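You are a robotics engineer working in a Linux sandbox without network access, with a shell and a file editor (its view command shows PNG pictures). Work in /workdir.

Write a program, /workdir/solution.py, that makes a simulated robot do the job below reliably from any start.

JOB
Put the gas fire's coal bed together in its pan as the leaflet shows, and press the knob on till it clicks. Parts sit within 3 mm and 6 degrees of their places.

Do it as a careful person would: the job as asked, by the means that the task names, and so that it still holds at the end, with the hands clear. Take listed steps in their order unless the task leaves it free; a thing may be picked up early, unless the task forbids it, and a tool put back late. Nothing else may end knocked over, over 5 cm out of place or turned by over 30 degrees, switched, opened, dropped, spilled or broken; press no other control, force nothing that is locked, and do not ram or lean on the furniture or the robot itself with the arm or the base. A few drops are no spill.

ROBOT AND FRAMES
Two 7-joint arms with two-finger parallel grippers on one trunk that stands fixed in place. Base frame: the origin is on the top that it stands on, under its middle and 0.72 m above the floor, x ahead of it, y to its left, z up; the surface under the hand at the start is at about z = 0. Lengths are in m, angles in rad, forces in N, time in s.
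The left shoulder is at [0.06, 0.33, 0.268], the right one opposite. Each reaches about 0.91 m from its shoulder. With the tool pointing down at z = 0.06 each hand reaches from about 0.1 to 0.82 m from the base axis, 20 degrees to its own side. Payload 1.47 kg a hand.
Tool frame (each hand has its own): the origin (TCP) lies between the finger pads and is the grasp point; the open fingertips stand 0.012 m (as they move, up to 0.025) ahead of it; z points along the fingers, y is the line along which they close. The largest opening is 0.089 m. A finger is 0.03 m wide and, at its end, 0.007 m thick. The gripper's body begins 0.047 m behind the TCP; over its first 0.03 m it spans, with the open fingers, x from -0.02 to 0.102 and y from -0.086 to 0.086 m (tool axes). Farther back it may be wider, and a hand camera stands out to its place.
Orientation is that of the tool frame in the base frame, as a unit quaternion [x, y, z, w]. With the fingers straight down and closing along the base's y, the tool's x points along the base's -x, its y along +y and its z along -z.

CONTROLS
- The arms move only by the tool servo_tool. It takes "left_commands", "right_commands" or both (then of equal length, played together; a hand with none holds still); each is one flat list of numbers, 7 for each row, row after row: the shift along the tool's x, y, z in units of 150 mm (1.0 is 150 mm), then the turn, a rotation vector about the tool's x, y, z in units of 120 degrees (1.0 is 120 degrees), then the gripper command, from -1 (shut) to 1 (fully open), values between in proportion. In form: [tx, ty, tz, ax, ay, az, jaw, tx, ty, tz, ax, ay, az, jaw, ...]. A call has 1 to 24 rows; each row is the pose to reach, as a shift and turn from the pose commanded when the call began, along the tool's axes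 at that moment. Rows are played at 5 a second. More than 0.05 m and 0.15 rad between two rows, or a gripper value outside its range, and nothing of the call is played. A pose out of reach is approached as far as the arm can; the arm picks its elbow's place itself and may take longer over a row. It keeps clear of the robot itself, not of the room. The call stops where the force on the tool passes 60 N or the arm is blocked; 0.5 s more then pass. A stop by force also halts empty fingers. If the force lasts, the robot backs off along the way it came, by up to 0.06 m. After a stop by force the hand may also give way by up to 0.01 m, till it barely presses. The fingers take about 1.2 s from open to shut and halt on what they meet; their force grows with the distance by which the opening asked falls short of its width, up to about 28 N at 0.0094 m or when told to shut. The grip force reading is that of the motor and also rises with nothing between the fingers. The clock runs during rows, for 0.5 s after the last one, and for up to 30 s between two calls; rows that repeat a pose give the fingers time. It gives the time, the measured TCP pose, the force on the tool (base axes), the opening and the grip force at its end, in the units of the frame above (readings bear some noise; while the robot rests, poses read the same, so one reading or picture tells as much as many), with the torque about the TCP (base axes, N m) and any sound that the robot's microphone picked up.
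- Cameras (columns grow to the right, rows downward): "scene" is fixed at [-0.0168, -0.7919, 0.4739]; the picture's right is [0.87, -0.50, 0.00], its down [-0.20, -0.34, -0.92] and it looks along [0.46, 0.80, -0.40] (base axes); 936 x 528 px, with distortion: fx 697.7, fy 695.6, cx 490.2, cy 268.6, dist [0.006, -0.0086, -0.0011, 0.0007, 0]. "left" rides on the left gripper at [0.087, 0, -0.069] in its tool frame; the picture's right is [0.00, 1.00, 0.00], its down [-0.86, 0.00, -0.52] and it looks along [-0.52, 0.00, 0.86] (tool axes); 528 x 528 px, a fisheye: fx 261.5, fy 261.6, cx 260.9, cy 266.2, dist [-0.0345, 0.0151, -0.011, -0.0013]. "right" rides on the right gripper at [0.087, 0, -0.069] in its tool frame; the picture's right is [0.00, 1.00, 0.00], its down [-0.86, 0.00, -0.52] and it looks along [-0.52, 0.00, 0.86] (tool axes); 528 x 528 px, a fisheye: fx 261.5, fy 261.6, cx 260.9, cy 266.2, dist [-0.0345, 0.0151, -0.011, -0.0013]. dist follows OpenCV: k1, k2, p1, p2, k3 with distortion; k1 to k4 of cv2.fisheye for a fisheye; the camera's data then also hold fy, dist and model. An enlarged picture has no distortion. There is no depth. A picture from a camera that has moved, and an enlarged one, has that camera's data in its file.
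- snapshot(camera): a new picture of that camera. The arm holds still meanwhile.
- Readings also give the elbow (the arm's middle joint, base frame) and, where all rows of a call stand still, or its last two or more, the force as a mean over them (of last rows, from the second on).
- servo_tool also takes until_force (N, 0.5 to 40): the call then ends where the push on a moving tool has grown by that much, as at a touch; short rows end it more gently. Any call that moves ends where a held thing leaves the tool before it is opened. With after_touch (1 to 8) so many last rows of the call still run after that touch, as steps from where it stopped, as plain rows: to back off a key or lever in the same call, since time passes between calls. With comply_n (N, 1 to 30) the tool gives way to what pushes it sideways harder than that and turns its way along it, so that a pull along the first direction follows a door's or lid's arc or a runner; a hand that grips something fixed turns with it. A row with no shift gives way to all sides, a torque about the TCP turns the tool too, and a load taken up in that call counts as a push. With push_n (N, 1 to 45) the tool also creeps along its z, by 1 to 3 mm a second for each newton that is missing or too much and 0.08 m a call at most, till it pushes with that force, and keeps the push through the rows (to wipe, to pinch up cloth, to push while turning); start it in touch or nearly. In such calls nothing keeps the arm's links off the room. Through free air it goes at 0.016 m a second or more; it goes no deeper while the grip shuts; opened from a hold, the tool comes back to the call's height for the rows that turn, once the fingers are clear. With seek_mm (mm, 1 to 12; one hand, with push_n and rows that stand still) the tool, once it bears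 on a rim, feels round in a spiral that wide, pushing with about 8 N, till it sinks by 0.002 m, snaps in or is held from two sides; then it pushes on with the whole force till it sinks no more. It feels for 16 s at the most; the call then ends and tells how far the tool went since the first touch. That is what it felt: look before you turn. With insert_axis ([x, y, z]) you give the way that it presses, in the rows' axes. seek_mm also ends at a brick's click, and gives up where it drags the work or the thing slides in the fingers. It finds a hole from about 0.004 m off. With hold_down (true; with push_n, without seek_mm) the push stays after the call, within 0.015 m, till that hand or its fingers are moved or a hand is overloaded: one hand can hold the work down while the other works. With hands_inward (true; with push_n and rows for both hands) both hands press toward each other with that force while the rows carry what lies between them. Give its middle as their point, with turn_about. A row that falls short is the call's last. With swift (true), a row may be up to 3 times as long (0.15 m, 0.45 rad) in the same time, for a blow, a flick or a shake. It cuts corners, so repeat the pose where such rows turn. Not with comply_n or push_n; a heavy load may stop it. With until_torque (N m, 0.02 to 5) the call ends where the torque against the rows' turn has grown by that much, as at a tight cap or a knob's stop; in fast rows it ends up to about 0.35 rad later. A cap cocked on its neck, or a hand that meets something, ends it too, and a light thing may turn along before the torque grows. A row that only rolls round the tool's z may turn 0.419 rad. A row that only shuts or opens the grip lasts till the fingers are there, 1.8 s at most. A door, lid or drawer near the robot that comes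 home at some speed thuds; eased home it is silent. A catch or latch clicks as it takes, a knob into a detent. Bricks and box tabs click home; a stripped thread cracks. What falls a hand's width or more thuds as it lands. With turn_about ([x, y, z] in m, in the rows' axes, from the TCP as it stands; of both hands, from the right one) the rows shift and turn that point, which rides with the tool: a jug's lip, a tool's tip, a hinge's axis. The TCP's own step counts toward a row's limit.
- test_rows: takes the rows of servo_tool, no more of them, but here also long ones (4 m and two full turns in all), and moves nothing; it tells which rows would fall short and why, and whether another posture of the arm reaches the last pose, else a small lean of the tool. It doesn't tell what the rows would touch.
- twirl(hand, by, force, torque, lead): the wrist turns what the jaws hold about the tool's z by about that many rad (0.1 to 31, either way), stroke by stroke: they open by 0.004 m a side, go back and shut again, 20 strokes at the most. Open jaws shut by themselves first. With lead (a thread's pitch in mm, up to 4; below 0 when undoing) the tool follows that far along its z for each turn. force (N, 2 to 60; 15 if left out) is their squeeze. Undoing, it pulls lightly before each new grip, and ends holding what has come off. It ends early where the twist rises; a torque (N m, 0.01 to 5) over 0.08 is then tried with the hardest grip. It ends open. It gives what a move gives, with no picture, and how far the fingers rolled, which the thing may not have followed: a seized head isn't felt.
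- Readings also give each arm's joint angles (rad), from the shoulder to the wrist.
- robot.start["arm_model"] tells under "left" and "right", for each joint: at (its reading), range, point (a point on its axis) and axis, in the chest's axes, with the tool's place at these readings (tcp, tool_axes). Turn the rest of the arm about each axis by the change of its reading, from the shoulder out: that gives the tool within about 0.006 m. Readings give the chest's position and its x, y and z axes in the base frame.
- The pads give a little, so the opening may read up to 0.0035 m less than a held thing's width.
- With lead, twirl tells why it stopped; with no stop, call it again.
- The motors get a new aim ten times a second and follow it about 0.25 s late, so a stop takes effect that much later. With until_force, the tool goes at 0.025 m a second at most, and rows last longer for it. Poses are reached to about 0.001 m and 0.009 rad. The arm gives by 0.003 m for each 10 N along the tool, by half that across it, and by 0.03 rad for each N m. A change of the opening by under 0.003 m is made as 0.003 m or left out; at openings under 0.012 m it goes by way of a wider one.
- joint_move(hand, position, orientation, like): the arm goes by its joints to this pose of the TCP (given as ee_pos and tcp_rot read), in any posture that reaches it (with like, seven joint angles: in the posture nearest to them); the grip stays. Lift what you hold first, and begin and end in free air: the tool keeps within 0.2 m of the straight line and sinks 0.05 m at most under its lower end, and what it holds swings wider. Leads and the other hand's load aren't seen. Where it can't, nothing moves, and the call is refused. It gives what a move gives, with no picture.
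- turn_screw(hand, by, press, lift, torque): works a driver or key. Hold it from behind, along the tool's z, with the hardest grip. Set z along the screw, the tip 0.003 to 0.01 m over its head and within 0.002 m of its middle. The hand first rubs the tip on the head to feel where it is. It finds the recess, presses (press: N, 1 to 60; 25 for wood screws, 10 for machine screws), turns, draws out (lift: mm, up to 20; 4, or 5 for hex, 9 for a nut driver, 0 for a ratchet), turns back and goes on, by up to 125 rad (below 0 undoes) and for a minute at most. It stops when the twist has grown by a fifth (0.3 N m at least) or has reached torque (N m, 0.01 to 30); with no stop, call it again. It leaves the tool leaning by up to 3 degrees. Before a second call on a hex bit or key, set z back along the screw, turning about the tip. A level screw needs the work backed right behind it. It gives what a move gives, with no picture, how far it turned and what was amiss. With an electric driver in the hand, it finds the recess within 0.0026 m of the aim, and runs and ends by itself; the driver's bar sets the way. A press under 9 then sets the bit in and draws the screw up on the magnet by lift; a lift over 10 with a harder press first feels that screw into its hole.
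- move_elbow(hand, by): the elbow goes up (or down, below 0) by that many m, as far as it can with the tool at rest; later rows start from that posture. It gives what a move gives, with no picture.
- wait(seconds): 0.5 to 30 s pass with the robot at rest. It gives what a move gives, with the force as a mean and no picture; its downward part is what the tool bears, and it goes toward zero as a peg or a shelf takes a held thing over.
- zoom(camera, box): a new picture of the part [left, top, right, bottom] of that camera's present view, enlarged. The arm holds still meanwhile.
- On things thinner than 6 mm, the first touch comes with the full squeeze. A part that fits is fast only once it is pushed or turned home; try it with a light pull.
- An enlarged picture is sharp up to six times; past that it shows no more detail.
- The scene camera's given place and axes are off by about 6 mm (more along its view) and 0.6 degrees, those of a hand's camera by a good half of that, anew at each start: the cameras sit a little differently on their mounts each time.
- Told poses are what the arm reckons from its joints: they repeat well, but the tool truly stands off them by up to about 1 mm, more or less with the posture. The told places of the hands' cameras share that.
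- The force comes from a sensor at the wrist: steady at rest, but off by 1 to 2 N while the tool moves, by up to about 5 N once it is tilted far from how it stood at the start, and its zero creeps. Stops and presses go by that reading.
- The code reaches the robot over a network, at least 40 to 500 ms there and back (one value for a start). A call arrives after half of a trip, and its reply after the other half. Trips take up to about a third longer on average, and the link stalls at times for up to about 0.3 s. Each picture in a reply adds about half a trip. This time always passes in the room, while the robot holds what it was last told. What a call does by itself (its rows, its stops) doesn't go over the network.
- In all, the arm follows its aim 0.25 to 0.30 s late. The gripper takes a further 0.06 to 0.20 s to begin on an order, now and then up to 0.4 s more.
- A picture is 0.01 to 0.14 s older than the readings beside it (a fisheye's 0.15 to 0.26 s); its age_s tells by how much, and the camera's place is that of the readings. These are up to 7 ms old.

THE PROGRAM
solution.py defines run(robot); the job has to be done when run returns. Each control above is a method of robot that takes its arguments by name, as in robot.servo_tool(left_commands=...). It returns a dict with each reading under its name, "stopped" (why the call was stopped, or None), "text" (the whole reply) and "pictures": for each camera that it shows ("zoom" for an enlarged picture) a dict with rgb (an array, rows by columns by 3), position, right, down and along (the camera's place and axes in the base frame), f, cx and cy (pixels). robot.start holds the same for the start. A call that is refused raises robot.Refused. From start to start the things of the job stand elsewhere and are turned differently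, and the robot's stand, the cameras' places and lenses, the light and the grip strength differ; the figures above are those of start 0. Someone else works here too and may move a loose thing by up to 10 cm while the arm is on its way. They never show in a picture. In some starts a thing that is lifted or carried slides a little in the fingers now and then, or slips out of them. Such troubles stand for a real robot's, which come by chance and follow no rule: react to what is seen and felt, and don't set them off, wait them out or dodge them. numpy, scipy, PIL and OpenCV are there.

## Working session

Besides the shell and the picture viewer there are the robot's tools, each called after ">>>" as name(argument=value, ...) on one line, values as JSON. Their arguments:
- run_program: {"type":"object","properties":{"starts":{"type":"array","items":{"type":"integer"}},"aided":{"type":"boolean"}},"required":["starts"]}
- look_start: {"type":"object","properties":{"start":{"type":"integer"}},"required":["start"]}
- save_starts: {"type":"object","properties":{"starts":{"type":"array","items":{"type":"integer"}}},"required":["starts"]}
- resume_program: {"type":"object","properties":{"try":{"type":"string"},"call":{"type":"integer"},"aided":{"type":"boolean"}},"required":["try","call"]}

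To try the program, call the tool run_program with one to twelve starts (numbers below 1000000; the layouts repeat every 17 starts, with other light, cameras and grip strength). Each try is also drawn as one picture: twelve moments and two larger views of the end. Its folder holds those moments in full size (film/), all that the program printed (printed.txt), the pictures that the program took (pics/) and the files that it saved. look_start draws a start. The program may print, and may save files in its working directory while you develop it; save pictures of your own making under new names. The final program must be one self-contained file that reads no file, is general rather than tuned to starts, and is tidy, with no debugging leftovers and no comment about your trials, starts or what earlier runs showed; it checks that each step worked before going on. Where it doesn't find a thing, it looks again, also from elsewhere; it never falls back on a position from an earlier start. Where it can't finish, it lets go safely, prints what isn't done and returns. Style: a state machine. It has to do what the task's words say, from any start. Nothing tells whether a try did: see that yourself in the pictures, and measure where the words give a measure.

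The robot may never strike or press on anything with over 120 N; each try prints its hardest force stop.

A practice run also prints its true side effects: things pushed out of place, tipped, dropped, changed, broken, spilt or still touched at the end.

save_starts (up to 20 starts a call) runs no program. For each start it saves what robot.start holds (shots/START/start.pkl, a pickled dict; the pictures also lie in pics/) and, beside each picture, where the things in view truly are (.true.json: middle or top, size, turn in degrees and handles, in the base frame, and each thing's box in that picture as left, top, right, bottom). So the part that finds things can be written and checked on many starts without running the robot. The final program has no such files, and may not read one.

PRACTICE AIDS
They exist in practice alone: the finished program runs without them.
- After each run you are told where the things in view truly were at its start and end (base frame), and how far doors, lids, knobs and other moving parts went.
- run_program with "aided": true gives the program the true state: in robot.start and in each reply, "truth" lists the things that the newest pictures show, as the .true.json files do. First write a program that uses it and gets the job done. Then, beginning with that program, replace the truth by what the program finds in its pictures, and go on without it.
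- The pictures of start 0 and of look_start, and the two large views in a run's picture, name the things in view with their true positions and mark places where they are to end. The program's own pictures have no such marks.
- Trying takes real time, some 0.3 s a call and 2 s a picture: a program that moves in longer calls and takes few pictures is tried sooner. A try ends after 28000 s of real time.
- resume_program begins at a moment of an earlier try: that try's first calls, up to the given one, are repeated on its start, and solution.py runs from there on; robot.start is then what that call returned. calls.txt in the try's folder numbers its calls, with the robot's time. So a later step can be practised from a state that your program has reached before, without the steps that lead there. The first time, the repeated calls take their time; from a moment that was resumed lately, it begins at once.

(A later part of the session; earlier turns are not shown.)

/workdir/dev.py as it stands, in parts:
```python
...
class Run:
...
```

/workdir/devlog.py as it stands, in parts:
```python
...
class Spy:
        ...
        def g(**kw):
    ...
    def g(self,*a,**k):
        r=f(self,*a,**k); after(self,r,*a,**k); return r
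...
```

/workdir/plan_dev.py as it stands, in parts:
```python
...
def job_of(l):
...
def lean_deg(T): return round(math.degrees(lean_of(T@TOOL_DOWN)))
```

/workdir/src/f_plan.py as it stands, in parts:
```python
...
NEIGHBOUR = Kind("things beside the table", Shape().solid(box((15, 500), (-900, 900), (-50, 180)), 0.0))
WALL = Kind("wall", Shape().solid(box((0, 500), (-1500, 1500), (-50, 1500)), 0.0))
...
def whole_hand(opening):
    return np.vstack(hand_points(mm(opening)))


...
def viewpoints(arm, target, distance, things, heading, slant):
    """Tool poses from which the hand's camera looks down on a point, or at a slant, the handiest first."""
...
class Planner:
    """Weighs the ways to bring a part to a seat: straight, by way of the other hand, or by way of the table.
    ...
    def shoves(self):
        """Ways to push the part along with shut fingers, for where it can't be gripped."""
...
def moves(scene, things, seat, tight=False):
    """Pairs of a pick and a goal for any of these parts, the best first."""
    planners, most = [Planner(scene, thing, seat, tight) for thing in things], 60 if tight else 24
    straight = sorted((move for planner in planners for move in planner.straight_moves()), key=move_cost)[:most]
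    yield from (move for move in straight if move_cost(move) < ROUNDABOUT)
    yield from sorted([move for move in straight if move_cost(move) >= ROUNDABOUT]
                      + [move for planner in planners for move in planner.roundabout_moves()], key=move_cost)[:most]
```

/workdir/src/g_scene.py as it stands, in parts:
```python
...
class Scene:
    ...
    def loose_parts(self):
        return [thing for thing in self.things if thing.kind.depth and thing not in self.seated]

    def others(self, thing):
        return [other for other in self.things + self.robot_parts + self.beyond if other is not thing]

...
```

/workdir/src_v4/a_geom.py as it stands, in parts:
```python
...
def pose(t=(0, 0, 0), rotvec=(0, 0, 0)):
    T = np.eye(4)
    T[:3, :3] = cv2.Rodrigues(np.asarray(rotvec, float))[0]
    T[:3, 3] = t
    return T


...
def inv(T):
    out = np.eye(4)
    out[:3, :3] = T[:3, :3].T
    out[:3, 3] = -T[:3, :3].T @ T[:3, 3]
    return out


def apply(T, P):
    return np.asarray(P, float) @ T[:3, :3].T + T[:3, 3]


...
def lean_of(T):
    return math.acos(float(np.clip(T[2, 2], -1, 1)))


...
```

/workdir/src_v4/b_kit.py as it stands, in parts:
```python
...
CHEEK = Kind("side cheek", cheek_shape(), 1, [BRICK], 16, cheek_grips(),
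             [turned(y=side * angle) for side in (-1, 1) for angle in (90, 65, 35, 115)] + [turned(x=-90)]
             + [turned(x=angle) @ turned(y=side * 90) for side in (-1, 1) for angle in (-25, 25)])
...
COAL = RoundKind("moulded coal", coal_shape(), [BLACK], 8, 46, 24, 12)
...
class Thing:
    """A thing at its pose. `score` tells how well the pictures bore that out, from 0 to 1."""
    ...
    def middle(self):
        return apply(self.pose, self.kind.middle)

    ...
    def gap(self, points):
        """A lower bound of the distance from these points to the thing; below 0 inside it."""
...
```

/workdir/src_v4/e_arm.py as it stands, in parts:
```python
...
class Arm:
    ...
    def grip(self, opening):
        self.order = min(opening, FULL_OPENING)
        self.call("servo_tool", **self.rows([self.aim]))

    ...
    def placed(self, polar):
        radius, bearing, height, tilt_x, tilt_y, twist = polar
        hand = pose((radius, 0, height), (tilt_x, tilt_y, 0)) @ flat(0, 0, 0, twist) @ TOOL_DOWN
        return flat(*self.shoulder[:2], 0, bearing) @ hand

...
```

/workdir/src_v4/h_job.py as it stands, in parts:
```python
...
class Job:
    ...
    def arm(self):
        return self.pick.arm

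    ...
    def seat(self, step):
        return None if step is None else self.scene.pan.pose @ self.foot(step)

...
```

```bash
cd /workdir && cat >> plan_dev.py <<'EOF'
def with_beyond(sc,name):
    B={**pickle.load(open('beyond0.pkl','rb')),**pickle.load(open('beyond1.pkl','rb'))}
    sc.beyond=[Thing({k.name:k for k in(WALL,NEIGHBOUR)}[n],T) for n,T in B[name]]
EOF
cat > t48.py <<'EOF'
from plan_dev import *
R=Run('038_start178'); l=[l for l in R.log if l['n']<=601][-1]; job,sc,_=job_of(l); with_beyond(sc,'038_start178'); w=sc.beyond[-1]; arm=job.arms[1]
for p,o in (([0.64,0.09,0.15,0.03,-0.04,0.98],0.0889),([0.62,0.12,0.16,0.23,-0.19,0.31],0.0889),([0.63,0.17,0.32,0,-0.02,1.31],0.066),([0.64,0.17,0.31,-0.02,-0.13,1.29],0.066)):
    P=apply(arm.placed(p),whole_hand(o)); d=apply(inv(w.pose),P)[:,0]; print('beyond edge %.3f'%d.max(),whole_hand(o)[d.argmax()])
coal=[t for t in sc.loose_parts() if t.kind is COAL and t.middle[0]>0.7][0]; print('coal gap',w.gap(coal.surface))
for tight in(False,True):
    ms=list(moves(sc,[coal],job.seat(7),tight)); print(tight,len(ms),[(round(p.cost,1),round(g.cost,1),g.way,lean_deg(coal.pose@p.grip.tool)) for p,g in ms[:5]])
print(len(Planner(sc,coal,None).shoves()))
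print(len(viewpoints(arm,coal.middle,0.07+COAL.radius,sc.others(None),0,False)))
EOF
python t48.py; for s in 173 177; do echo == $s; grep -n -E "DROP|STOPPED|HUNT|CHOSE|END|travel failed|REFUSED|joint_move|GOAL|shove" runs/038_start$s/dev.txt | cut -c1-170 | tail -32; done
```

```text
beyond edge 0.009 [ 0.015  0.087 -0.058]
beyond edge 0.007 [ 0.112  0.014 -0.078]
beyond edge -0.002 [ 0.015  0.075 -0.051]
beyond edge 0.002 [ 0.015  0.075 -0.051]
coal gap 0.0015071582616684731
False 0 []
True 20 [(np.float64(10.6), np.float64(9.1), 'seat', 52), (np.float64(15.4), np.float64(6.1), 'seat', 52), (np.float64(14.5), np.float64(7.6), 'seat', 52), (np.float64(15.6), np.float64(8.2), 'seat', 45), (np.float64(18.7), np.float64(6.3), 'seat', 45)]
0
3
== 173
32:CHOSE burner plaque left step 0 cost 1.1 lean 0 width 0.038 open 0.058
40:    GOAL seat 5.1 yaw 180 tilt 0
66:CHOSE coal support left step 1 cost 2.7 lean 0 width 0.050 open 0.070
74:    GOAL seat 2.2 yaw 0 tilt 0
89:CHOSE side cheek right step 2 cost 3.8 lean 15 width 0.014 open 0.034
97:    DROP side cheek row 5 of 34 at [ 257. -445.  193.] call 232
99:      travel failed right [ 0.26 -0.51  0.27 -0.03  0.25  0.11] [ 0.63  1.    0.15  0.24  0.1  -1.13] call 235
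101:    GOAL seat 3.0 yaw -97 tilt 0
108:    HUNT side cheek side cheek 0.75 at [ 332. -537.    1.] lean 90 err [ 1.1 -0.3 -1.1] tilt 90/90 dyaw -148
109:CHOSE side cheek right step 2 cost 3.7 lean 15 width 0.014 open 0.034
117:      STOPPED call 288 stopped in row 3 (right hand): the force on the tool changed by as much as was asked; the commanded 
121:    GOAL table 45.7 yaw 67 tilt 0
126:CHOSE side cheek right step 2 cost 2.1 lean 0 width 0.014 open 0.034
134:    GOAL seat 1.3 yaw -0 tilt 0
148:    HUNT side cheek side cheek 0.77 at [ 332. -537.    1.] lean 90 err [ 1.1 -0.1 -1.1] tilt 90/90 dyaw 120
152:    HUNT side cheek side cheek 0.76 at [ 332. -537.    1.] lean 90 err [ 1.1 -0.1 -1.1] tilt 90/90 dyaw 136
155:END there is no way to take the side cheek to its place calls 410 pics 83 t 811 cpu 261 elbows {'left': (0.4318, 73), 'right': (0.434, 103)} {'grasp': 5, 'insert': 6,
== 177
1856:      travel failed left [ 0.3   1.    0.34  0.    0.   -0.  ] [ 0.52 -1.81  0.12  0.22  0.21  2.34] call 2365
1865:      travel failed left [ 0.3   1.    0.34  0.    0.   -0.  ] [ 0.47 -1.8   0.19  0.29  0.07 -1.34] call 2373
1874:      travel failed left [ 0.3   1.    0.34  0.    0.   -0.  ] [ 0.49 -1.74  0.14  0.23  0.19 -0.88] call 2381
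1891:      travel failed left [ 0.45 -1.58  0.15 -0.3  -0.   -1.56] [ 0.47 -1.64  0.15  0.    0.    0.07] call 2403
1901:      travel failed left [ 0.45 -1.58  0.15 -0.3  -0.   -1.56] [ 0.51 -1.69  0.14  0.12  0.28 -0.4 ] call 2412
1911:      travel failed left [ 0.45 -1.58  0.15 -0.3  -0.   -1.56] [ 0.47 -1.64  0.21  0.    0.    0.07] call 2421
1924:      travel failed right [ 0.21  1.45  0.14  0.3   0.04 -1.45] [ 0.23  2.05  0.19 -0.27  0.14  1.1 ] call 2442
1929:      travel failed right [ 0.21  1.45  0.14  0.3   0.04 -1.45] [ 0.19  2.09  0.19 -0.3  -0.    1.58] call 2446
1933:      travel failed right [ 0.21  1.45  0.14  0.3   0.04 -1.45] [ 0.19  2.    0.14 -0.3  -0.03  1.67] call 2449
1942:      travel failed left [ 0.3   1.    0.34  0.   -0.01 -0.  ] [ 0.49 -1.74  0.14  0.23  0.19 -0.88] call 2460
1951:      travel failed left [ 0.3   1.    0.34  0.   -0.01 -0.  ] [ 0.46 -1.67  0.15  0.    0.   -0.95] call 2468
1960:      travel failed left [ 0.3   1.    0.34  0.   -0.01 -0.  ] [ 0.5  -1.76  0.19  0.23  0.2  -0.85] call 2476
1962:    HUNT side cheek side cheek 0.77 at [  28. -124.    7.] lean 90 err [ 0.6 -0.3 -0.4] tilt 90/90 dyaw 175
2027:      travel failed right [0.21 1.38 0.15 0.   0.   1.76] [ 0.2   2.27  0.12 -0.3   0.05 -1.74] call 2558
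2028:      travel failed right [0.21 1.38 0.15 0.   0.   1.76] [ 0.19  2.07  0.15  0.    0.   -1.55] call 2558
2029:      travel failed right [0.21 1.38 0.15 0.   0.   1.76] [ 0.25  2.17  0.12 -0.25  0.17 -2.17] call 2558
2037:      travel failed left [ 0.3   1.    0.34  0.   -0.01 -0.  ] [ 0.5  -1.76  0.15  0.    0.    2.28] call 2569
2045:      travel failed left [ 0.3   1.    0.34  0.   -0.01 -0.  ] [ 0.5  -1.76  0.21  0.    0.    2.28] call 2576
2054:      travel failed left [ 0.3   1.    0.34  0.   -0.01 -0.  ] [ 0.52 -1.81  0.12  0.22  0.21  2.34] call 2584
2063:      travel failed left [ 0.3   1.    0.34  0.   -0.01 -0.  ] [ 0.47 -1.8   0.19  0.29  0.07 -1.34] call 2592
2072:      travel failed left [ 0.3   1.    0.34  0.   -0.01 -0.  ] [ 0.49 -1.74  0.14  0.23  0.19 -0.88] call 2600
2089:      travel failed left [ 0.45 -1.58  0.15 -0.3  -0.   -1.56] [ 0.47 -1.64  0.15  0.    0.    0.07] call 2622
2099:      travel failed left [ 0.45 -1.58  0.15 -0.3  -0.   -1.56] [ 0.51 -1.69  0.14  0.12  0.28 -0.4 ] call 2631
2109:      travel failed left [ 0.45 -1.58  0.15 -0.3  -0.   -1.56] [ 0.47 -1.64  0.21  0.    0.    0.07] call 2640
2122:      travel failed right [ 0.21  1.45  0.14  0.3   0.04 -1.45] [ 0.23  2.05  0.19 -0.27  0.14  1.1 ] call 2661
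2126:      travel failed right [ 0.21  1.45  0.14  0.3   0.04 -1.45] [ 0.2   2.    0.14 -0.3  -0.03  1.67] call 2664
2131:      travel failed right [ 0.21  1.45  0.14  0.3   0.04 -1.45] [ 0.19  2.09  0.19 -0.3  -0.    1.58] call 2668
2140:      travel failed left [ 0.3   1.    0.34 -0.   -0.   -0.01] [ 0.49 -1.74  0.14  0.23  0.19 -0.88] call 2679
2149:      travel failed left [ 0.3   1.    0.34 -0.   -0.   -0.01] [ 0.46 -1.67  0.15  0.    0.   -0.95] call 2687
2158:      travel failed left [ 0.3   1.    0.34 -0.   -0.   -0.01] [ 0.5  -1.76  0.19  0.23  0.2  -0.85] call 2695
2160:    HUNT side cheek side cheek 0.80 at [  28. -124.    7.] lean 90 err [ 0.6 -0.1 -0.4] tilt 90/90 dyaw 163
2225:END there is no way to take the side cheek to its place calls 2757 pics 168 t 4527 cpu 3179 elbows {'left': (0.339, 609), 'right': (0.2608, 2654)} {'grasp': 6, 'inse
```

```bash
cd /workdir && grep -n -E "DROP|STOPPED|HUNT|CHOSE|END|REFUSED|joint_move|GOAL|shove" runs/038_start177/dev.txt | cut -c1-150 | head -40; grep test_rows runs/038_start177/dev.txt | sed -E 's/test_rows [0-9]+//; s/[0-9.]+/N/g' | sort | uniq -c | sort -rn | head -5; cat > t49.py <<'EOF'
from plan_dev import *
import time
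for name,n in (('038_start173',409),('038_start177',2700)):
    R=Run(name); l=[l for l in R.log if l['n']<=n][-1]; job,sc,_=job_of(l); with_beyond(sc,name)
    T=[T for x in R.log for k,T,s,m in x['things'] if k=='side cheek' and lean_of(T)>1.4 and T[2,3]<0.03][-1]
    ch=Thing(CHEEK,T); sc.things=[t for t in sc.things if not(t.kind is CHEEK and lean_of(t.pose)>1.4)]+[ch]
    print(name,ch.middle.round(3),apply(T,CHEEK.shape.corners)[::2,:2].round(3).tolist())
    base=[b.pose for b in sc.beyond]
    for off in (0,0.03,0.06,0.1):
        for b,p in zip(sc.beyond[:2],base): b.pose=p@pose((off,0,0))
        out=[]
        for tight in(False,True):
            ms=list(moves(sc,[ch],job.seat(3),tight)); out.append((len(ms),[(p.arm.name,round(float(p.cost),1),round(float(g.cost),1),g.way) for p,g in ms[:2]]))
        sh=Planner(sc,ch,None).shoves()
        print(off,out,'shoves',len(sh),[(p.arm.name,round(float(p.cost),1),round(float(g.cost),1)) for p,g in sh[:3]])
        if name.endswith('177'): break
EOF
python t49.py
```

```text
31:CHOSE burner plaque left step 0 cost 0.0 lean 0 width 0.038 open 0.058
39:    GOAL seat 5.1 yaw 180 tilt 0
50:CHOSE coal support left step 1 cost 0.9 lean 0 width 0.050 open 0.070
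62:    HUNT coal support coal support 0.88 at [441. 411.  25.] lean 0 err [-0.1 -0.3 -0.4] tilt 0/0 dyaw -0
63:CHOSE coal support left step 1 cost 0.9 lean 0 width 0.050 open 0.070
71:    GOAL seat 0.9 yaw 180 tilt 0
86:      joint_move left 255 None
87:CHOSE side cheek right step 2 cost 3.8 lean 15 width 0.014 open 0.034
95:    GOAL seat 0.5 yaw -0 tilt 0
106:CHOSE side cheek right step 3 cost 3.7 lean 15 width 0.014 open 0.034
114:      STOPPED call 301 stopped in row 4 (right hand): the held thing left the tool; the commanded pose is now the measured 
117:    GOAL seat 0.3 yaw -96 tilt 0
126:    HUNT side cheek side cheek 0.64 at [ 198. -409.   28.] lean 90 err [ 0.  -0.2 -1.2] tilt 90/90 dyaw -172
127:CHOSE side cheek right step None cost 0.0 lean 15 width 0.000 open 0.000
130:shove side cheek call 388 t 707 cpu 174
138:    HUNT side cheek side cheek 0.65 at [ 219. -309.    7.] lean 90 err [ 0.2  0.1 -0.4] tilt 90/90 dyaw -109
211:CHOSE side cheek right step None cost 5.5 lean 0 width 0.000 open 0.000
214:shove side cheek call 526 t 990 cpu 370
217:      joint_move right 556 None
262:CHOSE side cheek left step None cost 4.0 lean 29 width 0.000 open 0.000
265:shove side cheek call 607 t 1260 cpu 565
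269:      joint_move left 619 None
278:    HUNT side cheek side cheek 0.70 at [ 140. -206.    7.] lean 90 err [ 0.3 -0.6 -0.4] tilt 90/90 dyaw -114
340:CHOSE side cheek right step None cost 0.5 lean 15 width 0.000 open 0.000
343:shove side cheek call 746 t 1580 cpu 764
390:CHOSE side cheek left step 3 cost 11.1 lean 7 width 0.056 open 0.076
443:CHOSE side cheek right step None cost 1.1 lean 15 width 0.000 open 0.000
446:shove side cheek call 884 t 2051 cpu 1172
560:CHOSE side cheek right step None cost 1.8 lean 15 width 0.000 open 0.000
563:shove side cheek call 1030 t 2402 cpu 1418
1352:CHOSE side cheek left step 3 cost 23.1 lean 7 width 0.056 open 0.064
1382:    GOAL hand 40.5 yaw 86 tilt 47
1384:      STOPPED call 1826 stopped in row 8 (left hand): the force on the tool changed by as much as was asked; the commanded p
1412:      joint_move left 1856 None
1646:    HUNT side cheek side cheek 0.72 at [  28. -124.    7.] lean 90 err [ 0.8 -0.1 -0.4] tilt 90/90 dyaw 71
1680:      joint_move left 2132 None
1752:CHOSE brass fret left step None cost 5.7 lean 12 width 0.010 open 0.030
1760:    GOAL table 52.3 yaw -84 tilt 0
1962:    HUNT side cheek side cheek 0.77 at [  28. -124.    7.] lean 90 err [ 0.6 -0.3 -0.4] tilt 90/90 dyaw 175
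2160:    HUNT side cheek side cheek 0.80 at [  28. -124.    7.] lean 90 err [ 0.6 -0.1 -0.4] tilt 90/90 dyaw 163
    316        left hand would fall short: row N, N, N, N, N, N, N, N, N, N, N, N, N, N, N, N, N, N, N, N, N, N, N, N (row N: the arm would meet the other arm; 
    127        left hand would fall short: row N, N, N, N, N, N, N (row N: the arm would meet the other arm; short by N m and N rad; another posture of the arm reaches t
     80        left hand would fall short: row N, N, N, N, N, N, N, N, N (row N: the arm would meet the other arm; short by N m and N rad; another posture of the arm rea
     73        left hand would fall short: row N, N, N, N, N, N, N (row N: the arm would meet the other arm; short by N m and N rad; another posture of the arm reaches
     62        left hand would fall short: row N, N, N, N, N, N, N (row N: the arm would meet the other arm; short by N m and N rad; another posture of the arm r
038_start173 [ 0.332 -0.537  0.001] [[0.266, -0.509], [0.398, -0.566], [0.283, -0.554], [0.363, -0.472], [0.368, -0.577]]
0 [(0, []), (0, [])] shoves 0 []
0.03 [(12, [('right', 3.2, 41.3, 'hand'), ('right', 3.2, 41.8, 'hand')]), (50, [('right', 3.2, 41.3, 'hand'), ('right', 3.4, 41.2, 'hand')])] shoves 3 [('right', 3.3, 7.2), ('right', 1.8, 10.2), ('right', 5.3, 10.2)]
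0.06 [(12, [('right', 0.0, 41.3, 'hand'), ('right', 0.0, 41.8, 'hand')]), (51, [('right', 0.0, 41.3, 'hand'), ('right', 0.0, 41.8, 'hand')])] shoves 24 [('right', 0.0, 1.8), ('right', 0.0, 2.6), ('right', 0.0, 3.0)]
0.1 [(12, [('right', 0.0, 41.3, 'hand'), ('right', 0.0, 41.8, 'hand')]), (51, [('right', 0.0, 41.3, 'hand'), ('right', 0.0, 41.8, 'hand')])] shoves 24 [('right', 0.0, 0.2), ('right', 0.0, 1.8), ('right', 0.0, 1.8)]
038_start177 [ 0.028 -0.124  0.007] [[-0.042, -0.143], [0.097, -0.105], [-0.018, -0.101], [0.049, -0.193], [0.069, -0.09]]
0 [(12, [('right', 17.5, 36.8, 'hand'), ('right', 17.5, 37.3, 'hand')]), (60, [('right', 17.5, 36.8, 'hand'), ('right', 17.5, 37.3, 'hand')])] shoves 24 [('left', 3.2, 0.0), ('left', 3.3, 0.0), ('left', 3.2, 0.9)]
```

```bash
cd /workdir && sed -n 106,570p runs/038_start177/dev.txt | sed -E 's/row [0-9, ]+\(row/(row/' | awk '/test_rows/{k=$0; sub(/test_rows [0-9]+/,"",k); gsub(/[0-9.]+/,"N",k); k=substr(k,1,90); if(k==p){c++;next} if(c)print "        x" c; c=0; p=k; print substr($0,1,150); next} {if(c)print "        x" c; c=0; p=""; print substr($0,1,170)}' | grep -v -E "pan True|holes|sits True" | head -150
```

```text
CHOSE side cheek right step 3 cost 3.7 lean 15 width 0.014 open 0.034
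approach side cheek call 286 t 526 cpu 109
    recheck True err [ 1.   0.2 -0.4] tilt 0/0 dyaw -0
grasp side cheek call 291 t 535 cpu 109
    recheck True err [ 2.4 -0.4 -0.4] tilt 0/0 dyaw -0
lift side cheek call 296 t 543 cpu 110
    held 0.96 slid [-0.3 -0.2  0.9] [-0.4 -0.4  0. ] err [-1.1  0.4 -0.8] tilt 1/0 dyaw 0
carry side cheek call 299 t 546 cpu 110
      STOPPED call 301 stopped in row 4 (right hand): the held thing left the tool; the commanded pose is now the measured 
      travel failed right [ 0.25 -0.69  0.21 -0.12  0.24  0.49] [ 0.39  0.57  0.16  0.17  0.19 -0.68] call 301
    not held 0.0
    GOAL seat 0.3 yaw -96 tilt 0
lost side cheek call 303 t 549 cpu 110
    TRUTH [([0.381, 0.131, 0.068], [0.014, 0.104, 0.1], -96.0, 0), ([0.198, -0.409, 0.029], [0.014, 0.104, 0.1], 33.0, 90)]
look_again side cheek call 305 t 553 cpu 110
seek side cheek call 305 t 553 cpu 110
    guesses side cheek 3 [(0.58, [199, -417, 33], 70), (0.57, [198, -410, 26], 84), (0.54, [195, -409, 23], 84)]
    closer side cheek 0.38 at [ 198. -416.   29.] lean 77 err [ 0.3 -6.8  0.4] tilt 77/90 dyaw -128 call 339
    closer side cheek 0.33 at [ 189. -412.   20.] lean 66 err [-8.9 -3.1 -9.2] tilt 66/90 dyaw 131 call 360
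    closer side cheek 0.64 at [ 198. -409.   28.] lean 90 err [ 0.  -0.2 -1.2] tilt 90/90 dyaw -172 call 383
    HUNT side cheek side cheek 0.64 at [ 198. -409.   28.] lean 90 err [ 0.  -0.2 -1.2] tilt 90/90 dyaw -172
CHOSE side cheek right step None cost 0.0 lean 15 width 0.000 open 0.000
approach side cheek call 384 t 693 cpu 174
    recheck True err [-0.1  0.4 -1.7] tilt 90/90 dyaw 63
shove side cheek call 388 t 707 cpu 174
locate side cheek call 393 t 720 cpu 174
    closer side cheek 0.29 at [ 220. -306.   17.] lean 97 err [ 1.3  2.8 10. ] tilt 97/90 dyaw 40 call 414
    TRUTH [([0.381, 0.131, 0.068], [0.014, 0.104, 0.1], -96.0, 0), ([0.219, -0.309, 0.007], [0.014, 0.104, 0.1], -3.0, 90)]
look_again side cheek call 414 t 751 cpu 177
seek side cheek call 414 t 751 cpu 177
    guesses side cheek 3 [(0.7, [219, -309, 6], 89), (0.69, [219, -309, 6], 89), (0.69, [219, -309, 6], 89)]
    closer side cheek 0.65 at [ 219. -309.    7.] lean 90 err [ 0.2  0.1 -0.4] tilt 90/90 dyaw -109 call 446
    HUNT side cheek side cheek 0.65 at [ 219. -309.    7.] lean 90 err [ 0.2  0.1 -0.4] tilt 90/90 dyaw -109
      test_rows 450 left hand would fall short: (row 10: the arm would meet the other arm; short by 0.006 m and 0.0 rad; anot
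        x71
CHOSE side cheek right step None cost 5.5 lean 0 width 0.000 open 0.000
approach side cheek call 522 t 838 cpu 370
    recheck True err [-0.2  1.4 -0.4] tilt 90/90 dyaw -68
shove side cheek call 526 t 990 cpu 370
locate side cheek call 530 t 1001 cpu 370
    closer side cheek 0.64 at [ 199. -292.    7.] lean 90 err [-0.1 -0.5 -0.4] tilt 90/90 dyaw -113 call 552
      joint_move right 556 None
      test_rows 557 left hand would fall short: (row 9: the arm would meet the other arm; short by 0.054 m and 0.035 rad; another posture of the arm r
        x43
CHOSE side cheek left step None cost 4.0 lean 29 width 0.000 open 0.000
approach side cheek call 601 t 1047 cpu 565
    recheck True err [-0.1 -0.2 -0.4] tilt 90/90 dyaw -48
shove side cheek call 607 t 1260 cpu 565
locate side cheek call 612 t 1273 cpu 566
      test_rows 613 left hand would fall short: (row 1: the arm would meet the other arm; short by 0.022 m and 0.0 rad; another posture of the arm rea
        x1
      joint_move left 619 None
      travel failed right [ 0.22  1.07  0.14  0.    0.3  -0.02] [ 0.17  1.4   0.14 -0.28  0.1   1.22] call 637
      travel failed right [ 0.22  1.07  0.14  0.    0.3  -0.02] [ 0.18  1.5   0.2  -0.27  0.13  1.12] call 637
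    closer side cheek 0.17 at [ 138. -188.    7.] lean 90 err [-2.2 16.8 -0.4] tilt 90/90 dyaw 35 call 642
    TRUTH [([0.381, 0.131, 0.068], [0.014, 0.104, 0.1], -96.0, 0), ([0.14, -0.205, 0.007], [0.014, 0.104, 0.1], -19.0, 90)]
look_again side cheek call 642 t 1327 cpu 571
seek side cheek call 642 t 1327 cpu 571
    guesses side cheek 3 [(0.71, [140, -206, 6], 89), (0.7, [140, -206, 6], 89), (0.7, [140, -206, 6], 89)]
    closer side cheek 0.70 at [ 140. -206.    7.] lean 90 err [ 0.3 -0.6 -0.4] tilt 90/90 dyaw -114 call 675
    HUNT side cheek side cheek 0.70 at [ 140. -206.    7.] lean 90 err [ 0.3 -0.6 -0.4] tilt 90/90 dyaw -114
      test_rows 680 left hand would fall short: (row 7: the arm would meet the other arm; short by 0.06 m and 0.14 rad; another posture of the a
        x60
CHOSE side cheek right step None cost 0.5 lean 15 width 0.000 open 0.000
approach side cheek call 741 t 1422 cpu 763
    recheck True err [-0.  -0.7 -0.4] tilt 90/90 dyaw -119
shove side cheek call 746 t 1580 cpu 764
locate side cheek call 750 t 1593 cpu 764
      travel failed right [ 0.24  1.36  0.14  0.09  0.29 -0.31] [ 0.19  1.76  0.14 -0.29  0.06  1.39] call 768
      travel failed right [ 0.24  1.36  0.14  0.09  0.29 -0.31] [ 0.19  1.85  0.19 -0.29  0.08  1.29] call 768
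    closer side cheek 0.76 at [  81. -145.    7.] lean 90 err [-0.6 -0.2 -0.4] tilt 90/90 dyaw -132 call 773
      test_rows 778 left hand would fall short: (row 9: the arm would meet the other arm; short by 0.027 m and 0.105 rad; another posture of the arm r
        x3
      test_rows 782 right hand would fall short: (row 11: the arm would meet the robot's body; short by 0.023 m and 0.0 rad; another posture of the ar
        x1
      test_rows 784 left hand would fall short: (row 9: the arm would meet the other arm; short by 0.023 m and 0.087 rad; another posture of the arm r
        x35
CHOSE side cheek left step 3 cost 11.1 lean 7 width 0.056 open 0.076
approach side cheek call 820 t 1657 cpu 957
      travel failed left [ 0.45 -1.61  0.34  0.11 -0.05 -1.9 ] [ 0.46 -1.66  0.09  0.12 -0.05 -1.93] call 824
      test_rows 829 left hand would fall short: (row 9: the arm would meet the other arm; short by 0.064 m and 0.244 rad; another posture of the arm r
        x3
      test_rows 833 right hand would fall short: (row 11: the arm would meet the robot's body; short by 0.023 m and 0.0 rad; another posture of the ar
        x1
      test_rows 835 left hand would fall short: (row 9: the arm would meet the other arm; short by 0.069 m and 0.262 rad; another posture of the a
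        x43
CHOSE side cheek right step None cost 1.1 lean 15 width 0.000 open 0.000
approach side cheek call 879 t 1840 cpu 1171
    recheck True err [-1.  -0.7 -0.4] tilt 90/90 dyaw -112
shove side cheek call 884 t 2051 cpu 1172
locate side cheek call 888 t 2060 cpu 1172
      travel failed right [ 0.21  1.26  0.1  -0.01  0.26  0.05] [ 0.18  1.57  0.16 -0.26  0.15  1.04] call 888
      travel failed right [ 0.21  1.26  0.1  -0.01  0.26  0.05] [ 0.19  1.65  0.22 -0.25  0.17  0.96] call 888
      travel failed right [0.21 1.15 0.12 0.27 0.12 1.99] [ 0.19  1.81  0.16  0.29  0.09 -1.28] call 892
      travel failed right [0.21 1.15 0.12 0.27 0.12 1.99] [ 0.18  1.77  0.16  0.2   0.23 -0.72] call 892
      travel failed right [0.21 1.15 0.12 0.27 0.12 1.99] [ 0.19  1.72  0.22  0.28  0.11 -1.19] call 892
      test_rows 897 left hand would fall short: (row 20: the arm would meet the other arm; short by 0.05 m and 0.017 rad; no clear posture reaches the
        x6
      travel failed left [ 0.3   1.    0.34  0.    0.   -0.  ] [ 0.51 -1.74  0.15  0.    0.    2.26] call 903
      test_rows 904 left hand would fall short: (row 20: the arm would meet the other arm; short by 0.018 m and 0.017 rad; another posture of the arm 
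        x6
      test_rows 917 left hand would fall short: (row 5: the arm would meet the other arm; short by 0.0
        x1
      test_rows 919 left hand would fall short: (row 1: the arm would meet the other arm; 
        x1
      test_rows 921 left hand would fall short: (row 5: the arm would meet the other arm; short by 0.0
      test_rows 922 left hand would fall short: (row 2: the arm would meet the other arm; sho
      test_rows 923 left hand would fall short: (row 10: the arm would meet the other arm; short by 0.006 m and 0.157
        x1
      travel failed left [ 0.48 -1.66  0.16 -0.25 -0.18  2.19] [ 0.47 -1.71  0.14  0.3   0.04 -1.44] call 924
      test_rows 925 left hand would fall short: (row 9: the arm would meet the other arm; short by 0.002 m and 0.2
        x1
      test_rows 927 left hand would fall short: (row 1: the arm would meet the other arm; 
        x1
      test_rows 929 left hand would fall short: (row 5: the arm would meet the other arm; short by 0.0
      test_rows 930 left hand would fall short: (row 2: the arm would meet the other arm; sho
      test_rows 931 left hand would fall short: (row 10: the arm would meet the other arm; short by 0.006 m and 0.157
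      travel failed left [ 0.48 -1.66  0.16 -0.25 -0.18  2.19] [ 0.47 -1.62  0.15  0.    0.   -1.52] call 931
      test_rows 932 left hand would fall short: (row 1: the arm would meet the other arm; sho
        x1
      test_rows 934 left hand would fall short: (row 1: the arm would meet the other arm; 
        x1
      test_rows 936 left hand would fall short: (row 5: the arm would meet the other arm; short by 0.0
      test_rows 937 left hand would fall short: (row 2: the arm would meet the other arm; sho
      test_rows 938 left hand would fall short: (row 10: the arm would meet the other arm; short by 0.001 m and 0.052
      travel failed left [ 0.48 -1.66  0.16 -0.25 -0.18  2.19] [ 0.47 -1.74  0.19  0.3   0.05 -1.4 ] call 938
      test_rows 939 left hand would fall short: (row 1: the arm would meet the other arm; short by 0.01 m and 0.0 rad; another posture of 
        x6
      travel failed right [ 0.3  -1.    0.34  0.    0.    0.  ] [ 0.2   1.89  0.14 -0.28  0.09  1.25] call 949
      test_rows 950 right hand would fall short: (row 17: the arm would meet the other arm; short by 0.028 m and 0.087 rad; another posture of th
      travel failed right [ 0.3  -1.    0.34  0.    0.    0.  ] [ 0.21  1.97  0.19 -0.28  0.12  1.17] call 950
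      travel failed right [ 0.22  1.38  0.14  0.23  0.2  -0.86] [ 0.2   1.89  0.14 -0.28  0.09  1.25] call 961
      test_rows 962 right hand would fall short: (row 10: the arm would meet the other arm; short by 0.005 m and 0.03
        x1
      travel failed right [ 0.22  1.38  0.14  0.23  0.2  -0.86] [ 0.21  1.97  0.19 -0.28  0.12  1.17] call 963
    closer side cheek 0.77 at [  53. -137.    7.] lean 90 err [ 0.1 -0.8 -0.4] tilt 90/90 dyaw -136 call 968
      test_rows 973 left hand would fall short: (row 9: the arm would meet the other arm; short by 0.077 m and 0.262 rad; anot
        x51
CHOSE side cheek right step None cost 1.8 lean 15 width 0.000 open 0.000
approach side cheek call 1025 t 2196 cpu 1418
    recheck True err [-1.6 -1.4 -0.4] tilt 90/90 dyaw -1
shove side cheek call 1030 t 2402 cpu 1418
locate side cheek call 1034 t 2410 cpu 1418
      travel failed right [0.21 1.42 0.15 0.   0.   1.72] [ 0.2   2.28  0.12 -0.29  0.06 -1.76] call 1039
      travel failed right [0.21 1.42 0.15 0.   0.   1.72] [ 0.2   2.09  0.15  0.    0.   -1.56] call 1039
      travel failed right [0.21 1.42 0.15 0.   0.   1.72] [ 0.2   2.09  0.21  0.    0.   -1.56] call 1039
      test_rows 1044 left hand would fall short: (row 19: the arm would meet the other arm; short by 0.006 m and 0.0 rad; no clear posture reaches the
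```

View /workdir/runs/038_start177/film.png

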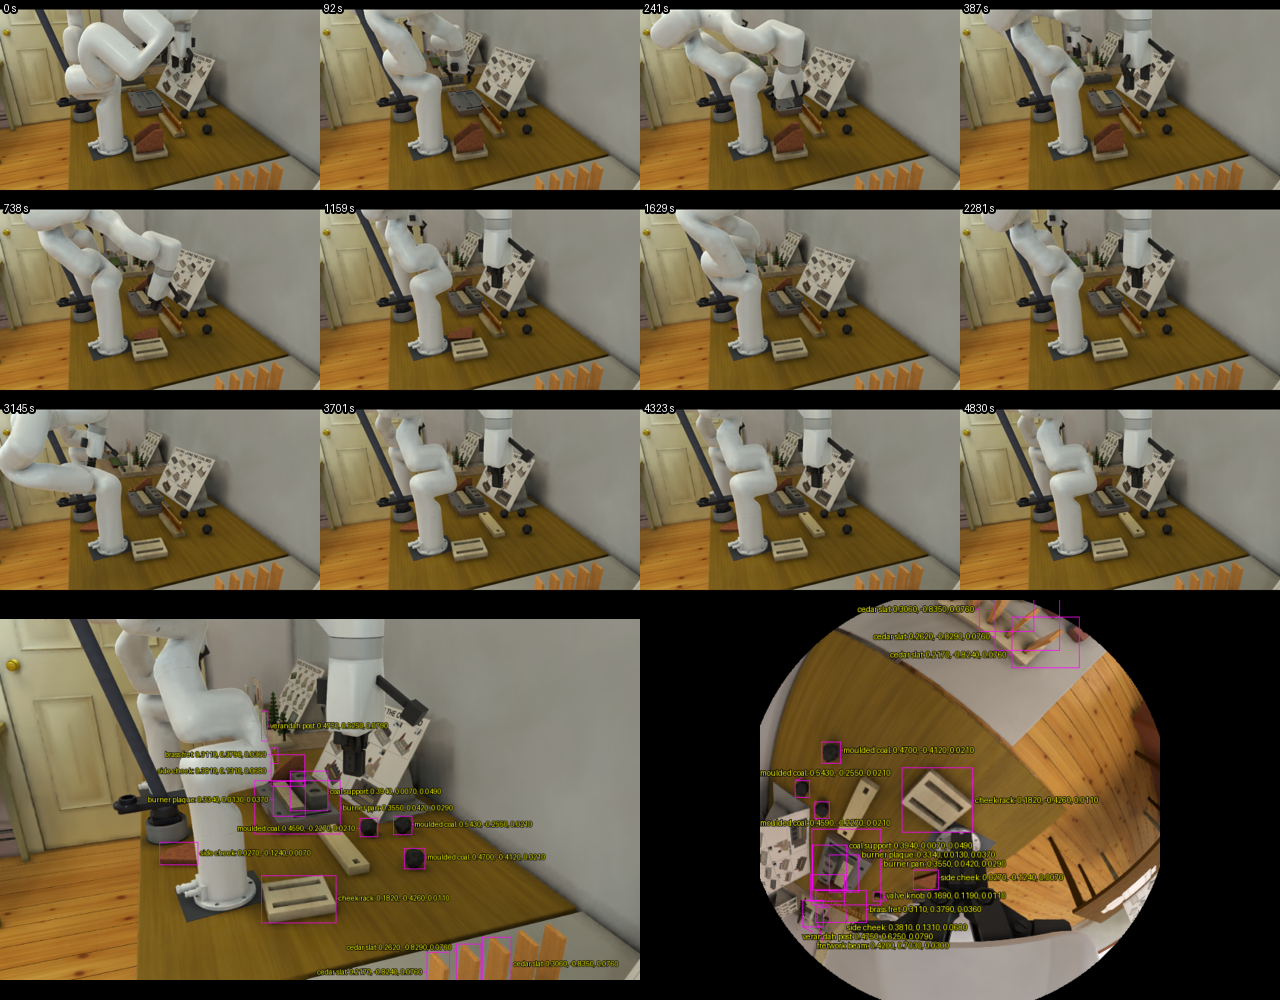

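```bash
cd /workdir && sed -n 1352,1392p runs/038_start177/dev.txt | sed -E 's/row [0-9, ]+\(row/(row/' | cut -c1-190; cat body3.py; cat t4[0-4].py | grep -n "layout(" | head
```

```text
CHOSE side cheek left step 3 cost 23.1 lean 7 width 0.056 open 0.064
approach side cheek call 1791 t 2954 cpu 1783
      test_rows 1792 left hand would fall short: (row 1: the arm would meet the other arm; short by 0.034 m and 0.017 rad; anot
    recheck True err [ 0.9 -0.9 -0.4] tilt 90/90 dyaw 167
grasp side cheek call 1796 t 2970 cpu 1785
    recheck True err [ 1.5 -1.3 -0.4] tilt 90/90 dyaw 162
lift side cheek call 1801 t 2978 cpu 1785
    held 0.47 slid [ 5.7 -0.2  7. ] [ 5.  -8.7 -4.9] err [ 1.3  1.9 11.6] tilt 93/95 dyaw 152
carry side cheek call 1804 t 2981 cpu 1786
      test_rows 1805 left hand would fall short: (row 9: the arm would meet the other arm; short by 0.009 m and 0.0
      test_rows 1806 left hand would fall short: (row 9: the arm would meet the other arm; short by 0.009 m and 0.0
      test_rows 1807 left hand would fall short: (row 6: the arm would meet the other arm; short by 0.019 
      test_rows 1808 left hand would fall short: (row 6: the arm would meet the other arm; short by 0.019 
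      test_rows 1809 left hand would fall short: (row 5: the arm would meet the other arm; short by 0.036 m and 0.157 r
      travel failed left [ 0.46 -1.76  0.06  0.13 -0.   -1.57] [ 0.43 -0.77  0.2  -0.6  -0.57  1.  ] call 1809
    held 0.52 slid [-6.3  1.7 16. ] [ 2.4  9.2 -0.9] err [  7.9  -0.3 -12.4] tilt 95/95 dyaw 15
      test_rows 1812 left hand would fall short: (row 9: the arm would meet the other arm; short by 0.018 m and 0.1
      test_rows 1813 left hand would fall short: (row 9: the arm would meet the other arm; short by 0.018 m and 0.1
      test_rows 1814 left hand would fall short: (row 6: the arm would meet the other arm; short by 0.023 
      test_rows 1815 left hand would fall short: (row 6: the arm would meet the other arm; short by 0.023 
      test_rows 1816 left hand would fall short: (row 5: the arm would meet the other arm; short by 0.036 m and 0.157 r
      travel failed left [ 0.46 -1.76  0.06  0.13 -0.   -1.57] [ 0.43 -0.73  0.2  -0.87 -0.3   0.9 ] call 1816
    held 0.48 slid [-4.1 -1.1 -1.4] [-3.2 -0.7 -3.5] err [ 7.5  2.3 14.8] tilt 87/95 dyaw -99
      test_rows 1819 left hand would fall short: (row 9: the arm would meet the other arm; short by 0.014 m and 0.1
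      test_rows 1820 left hand would fall short: (row 9: the arm would meet the other arm; short by 0.014 m and 0.1
      test_rows 1821 left hand would fall short: (row 6: the arm would meet the other arm; short by 0.018 
      test_rows 1822 left hand would fall short: (row 6: the arm would meet the other arm; short by 0.018 
      test_rows 1823 left hand would fall short: (row 5: the arm would meet the other arm; short by 0.036 m and 0.1
      travel failed left [ 0.46 -1.76  0.06  0.13 -0.   -1.57] [ 0.43 -0.78  0.19 -0.64 -0.37  0.96] call 1823
    held 0.50 slid [1.8 0.5 0.2] [  0.7 -14.4  -4. ] err [ 5.5  3.  25.4] tilt 87/95 dyaw 179
    GOAL hand 40.5 yaw 86 tilt 47
put_down side cheek call 1825 t 2999 cpu 1797
      STOPPED call 1826 stopped in row 8 (left hand): the force on the tool changed by as much as was asked; the commanded p
locate side cheek call 1828 t 3005 cpu 1797
      test_rows 1829 left hand would fall short: (row 22: the arm would meet the other arm; short by 0.004 m and 0.227 rad; no clear posture reaches the last pose fro
      test_rows 1830 left hand would fall short: (row 22: the arm would meet the other arm; short by 0.004 m and 0.227 rad; no clear posture reaches the last pose fro
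      test_rows 1831 left hand would fall short: (row 15: the arm would meet the other arm; short by 0.004 m and 0.244 rad; no clear postu
      test_rows 1832 left hand would fall short: (row 15: the arm would meet the other arm; short by 0.004 m and 0.244 rad; no clear postu
      test_rows 1833 left hand would fall short: (row 14: the arm would meet the other arm; short by 0.013 m and 0.105 rad; no clear p
      test_rows 1834 left hand would fall short: (row 13: the arm would meet the other arm; short by 0.002 m and 0.105 rad; no cle
      test_rows 1835 left hand would fall short: (row 13: the arm would meet the other arm; short by 0.002 m and 0.105 rad; no cle
def go(job):
    job.scene.active=job.arms[1]
    return job.look_again
36:    job,sc=layout(i)
```

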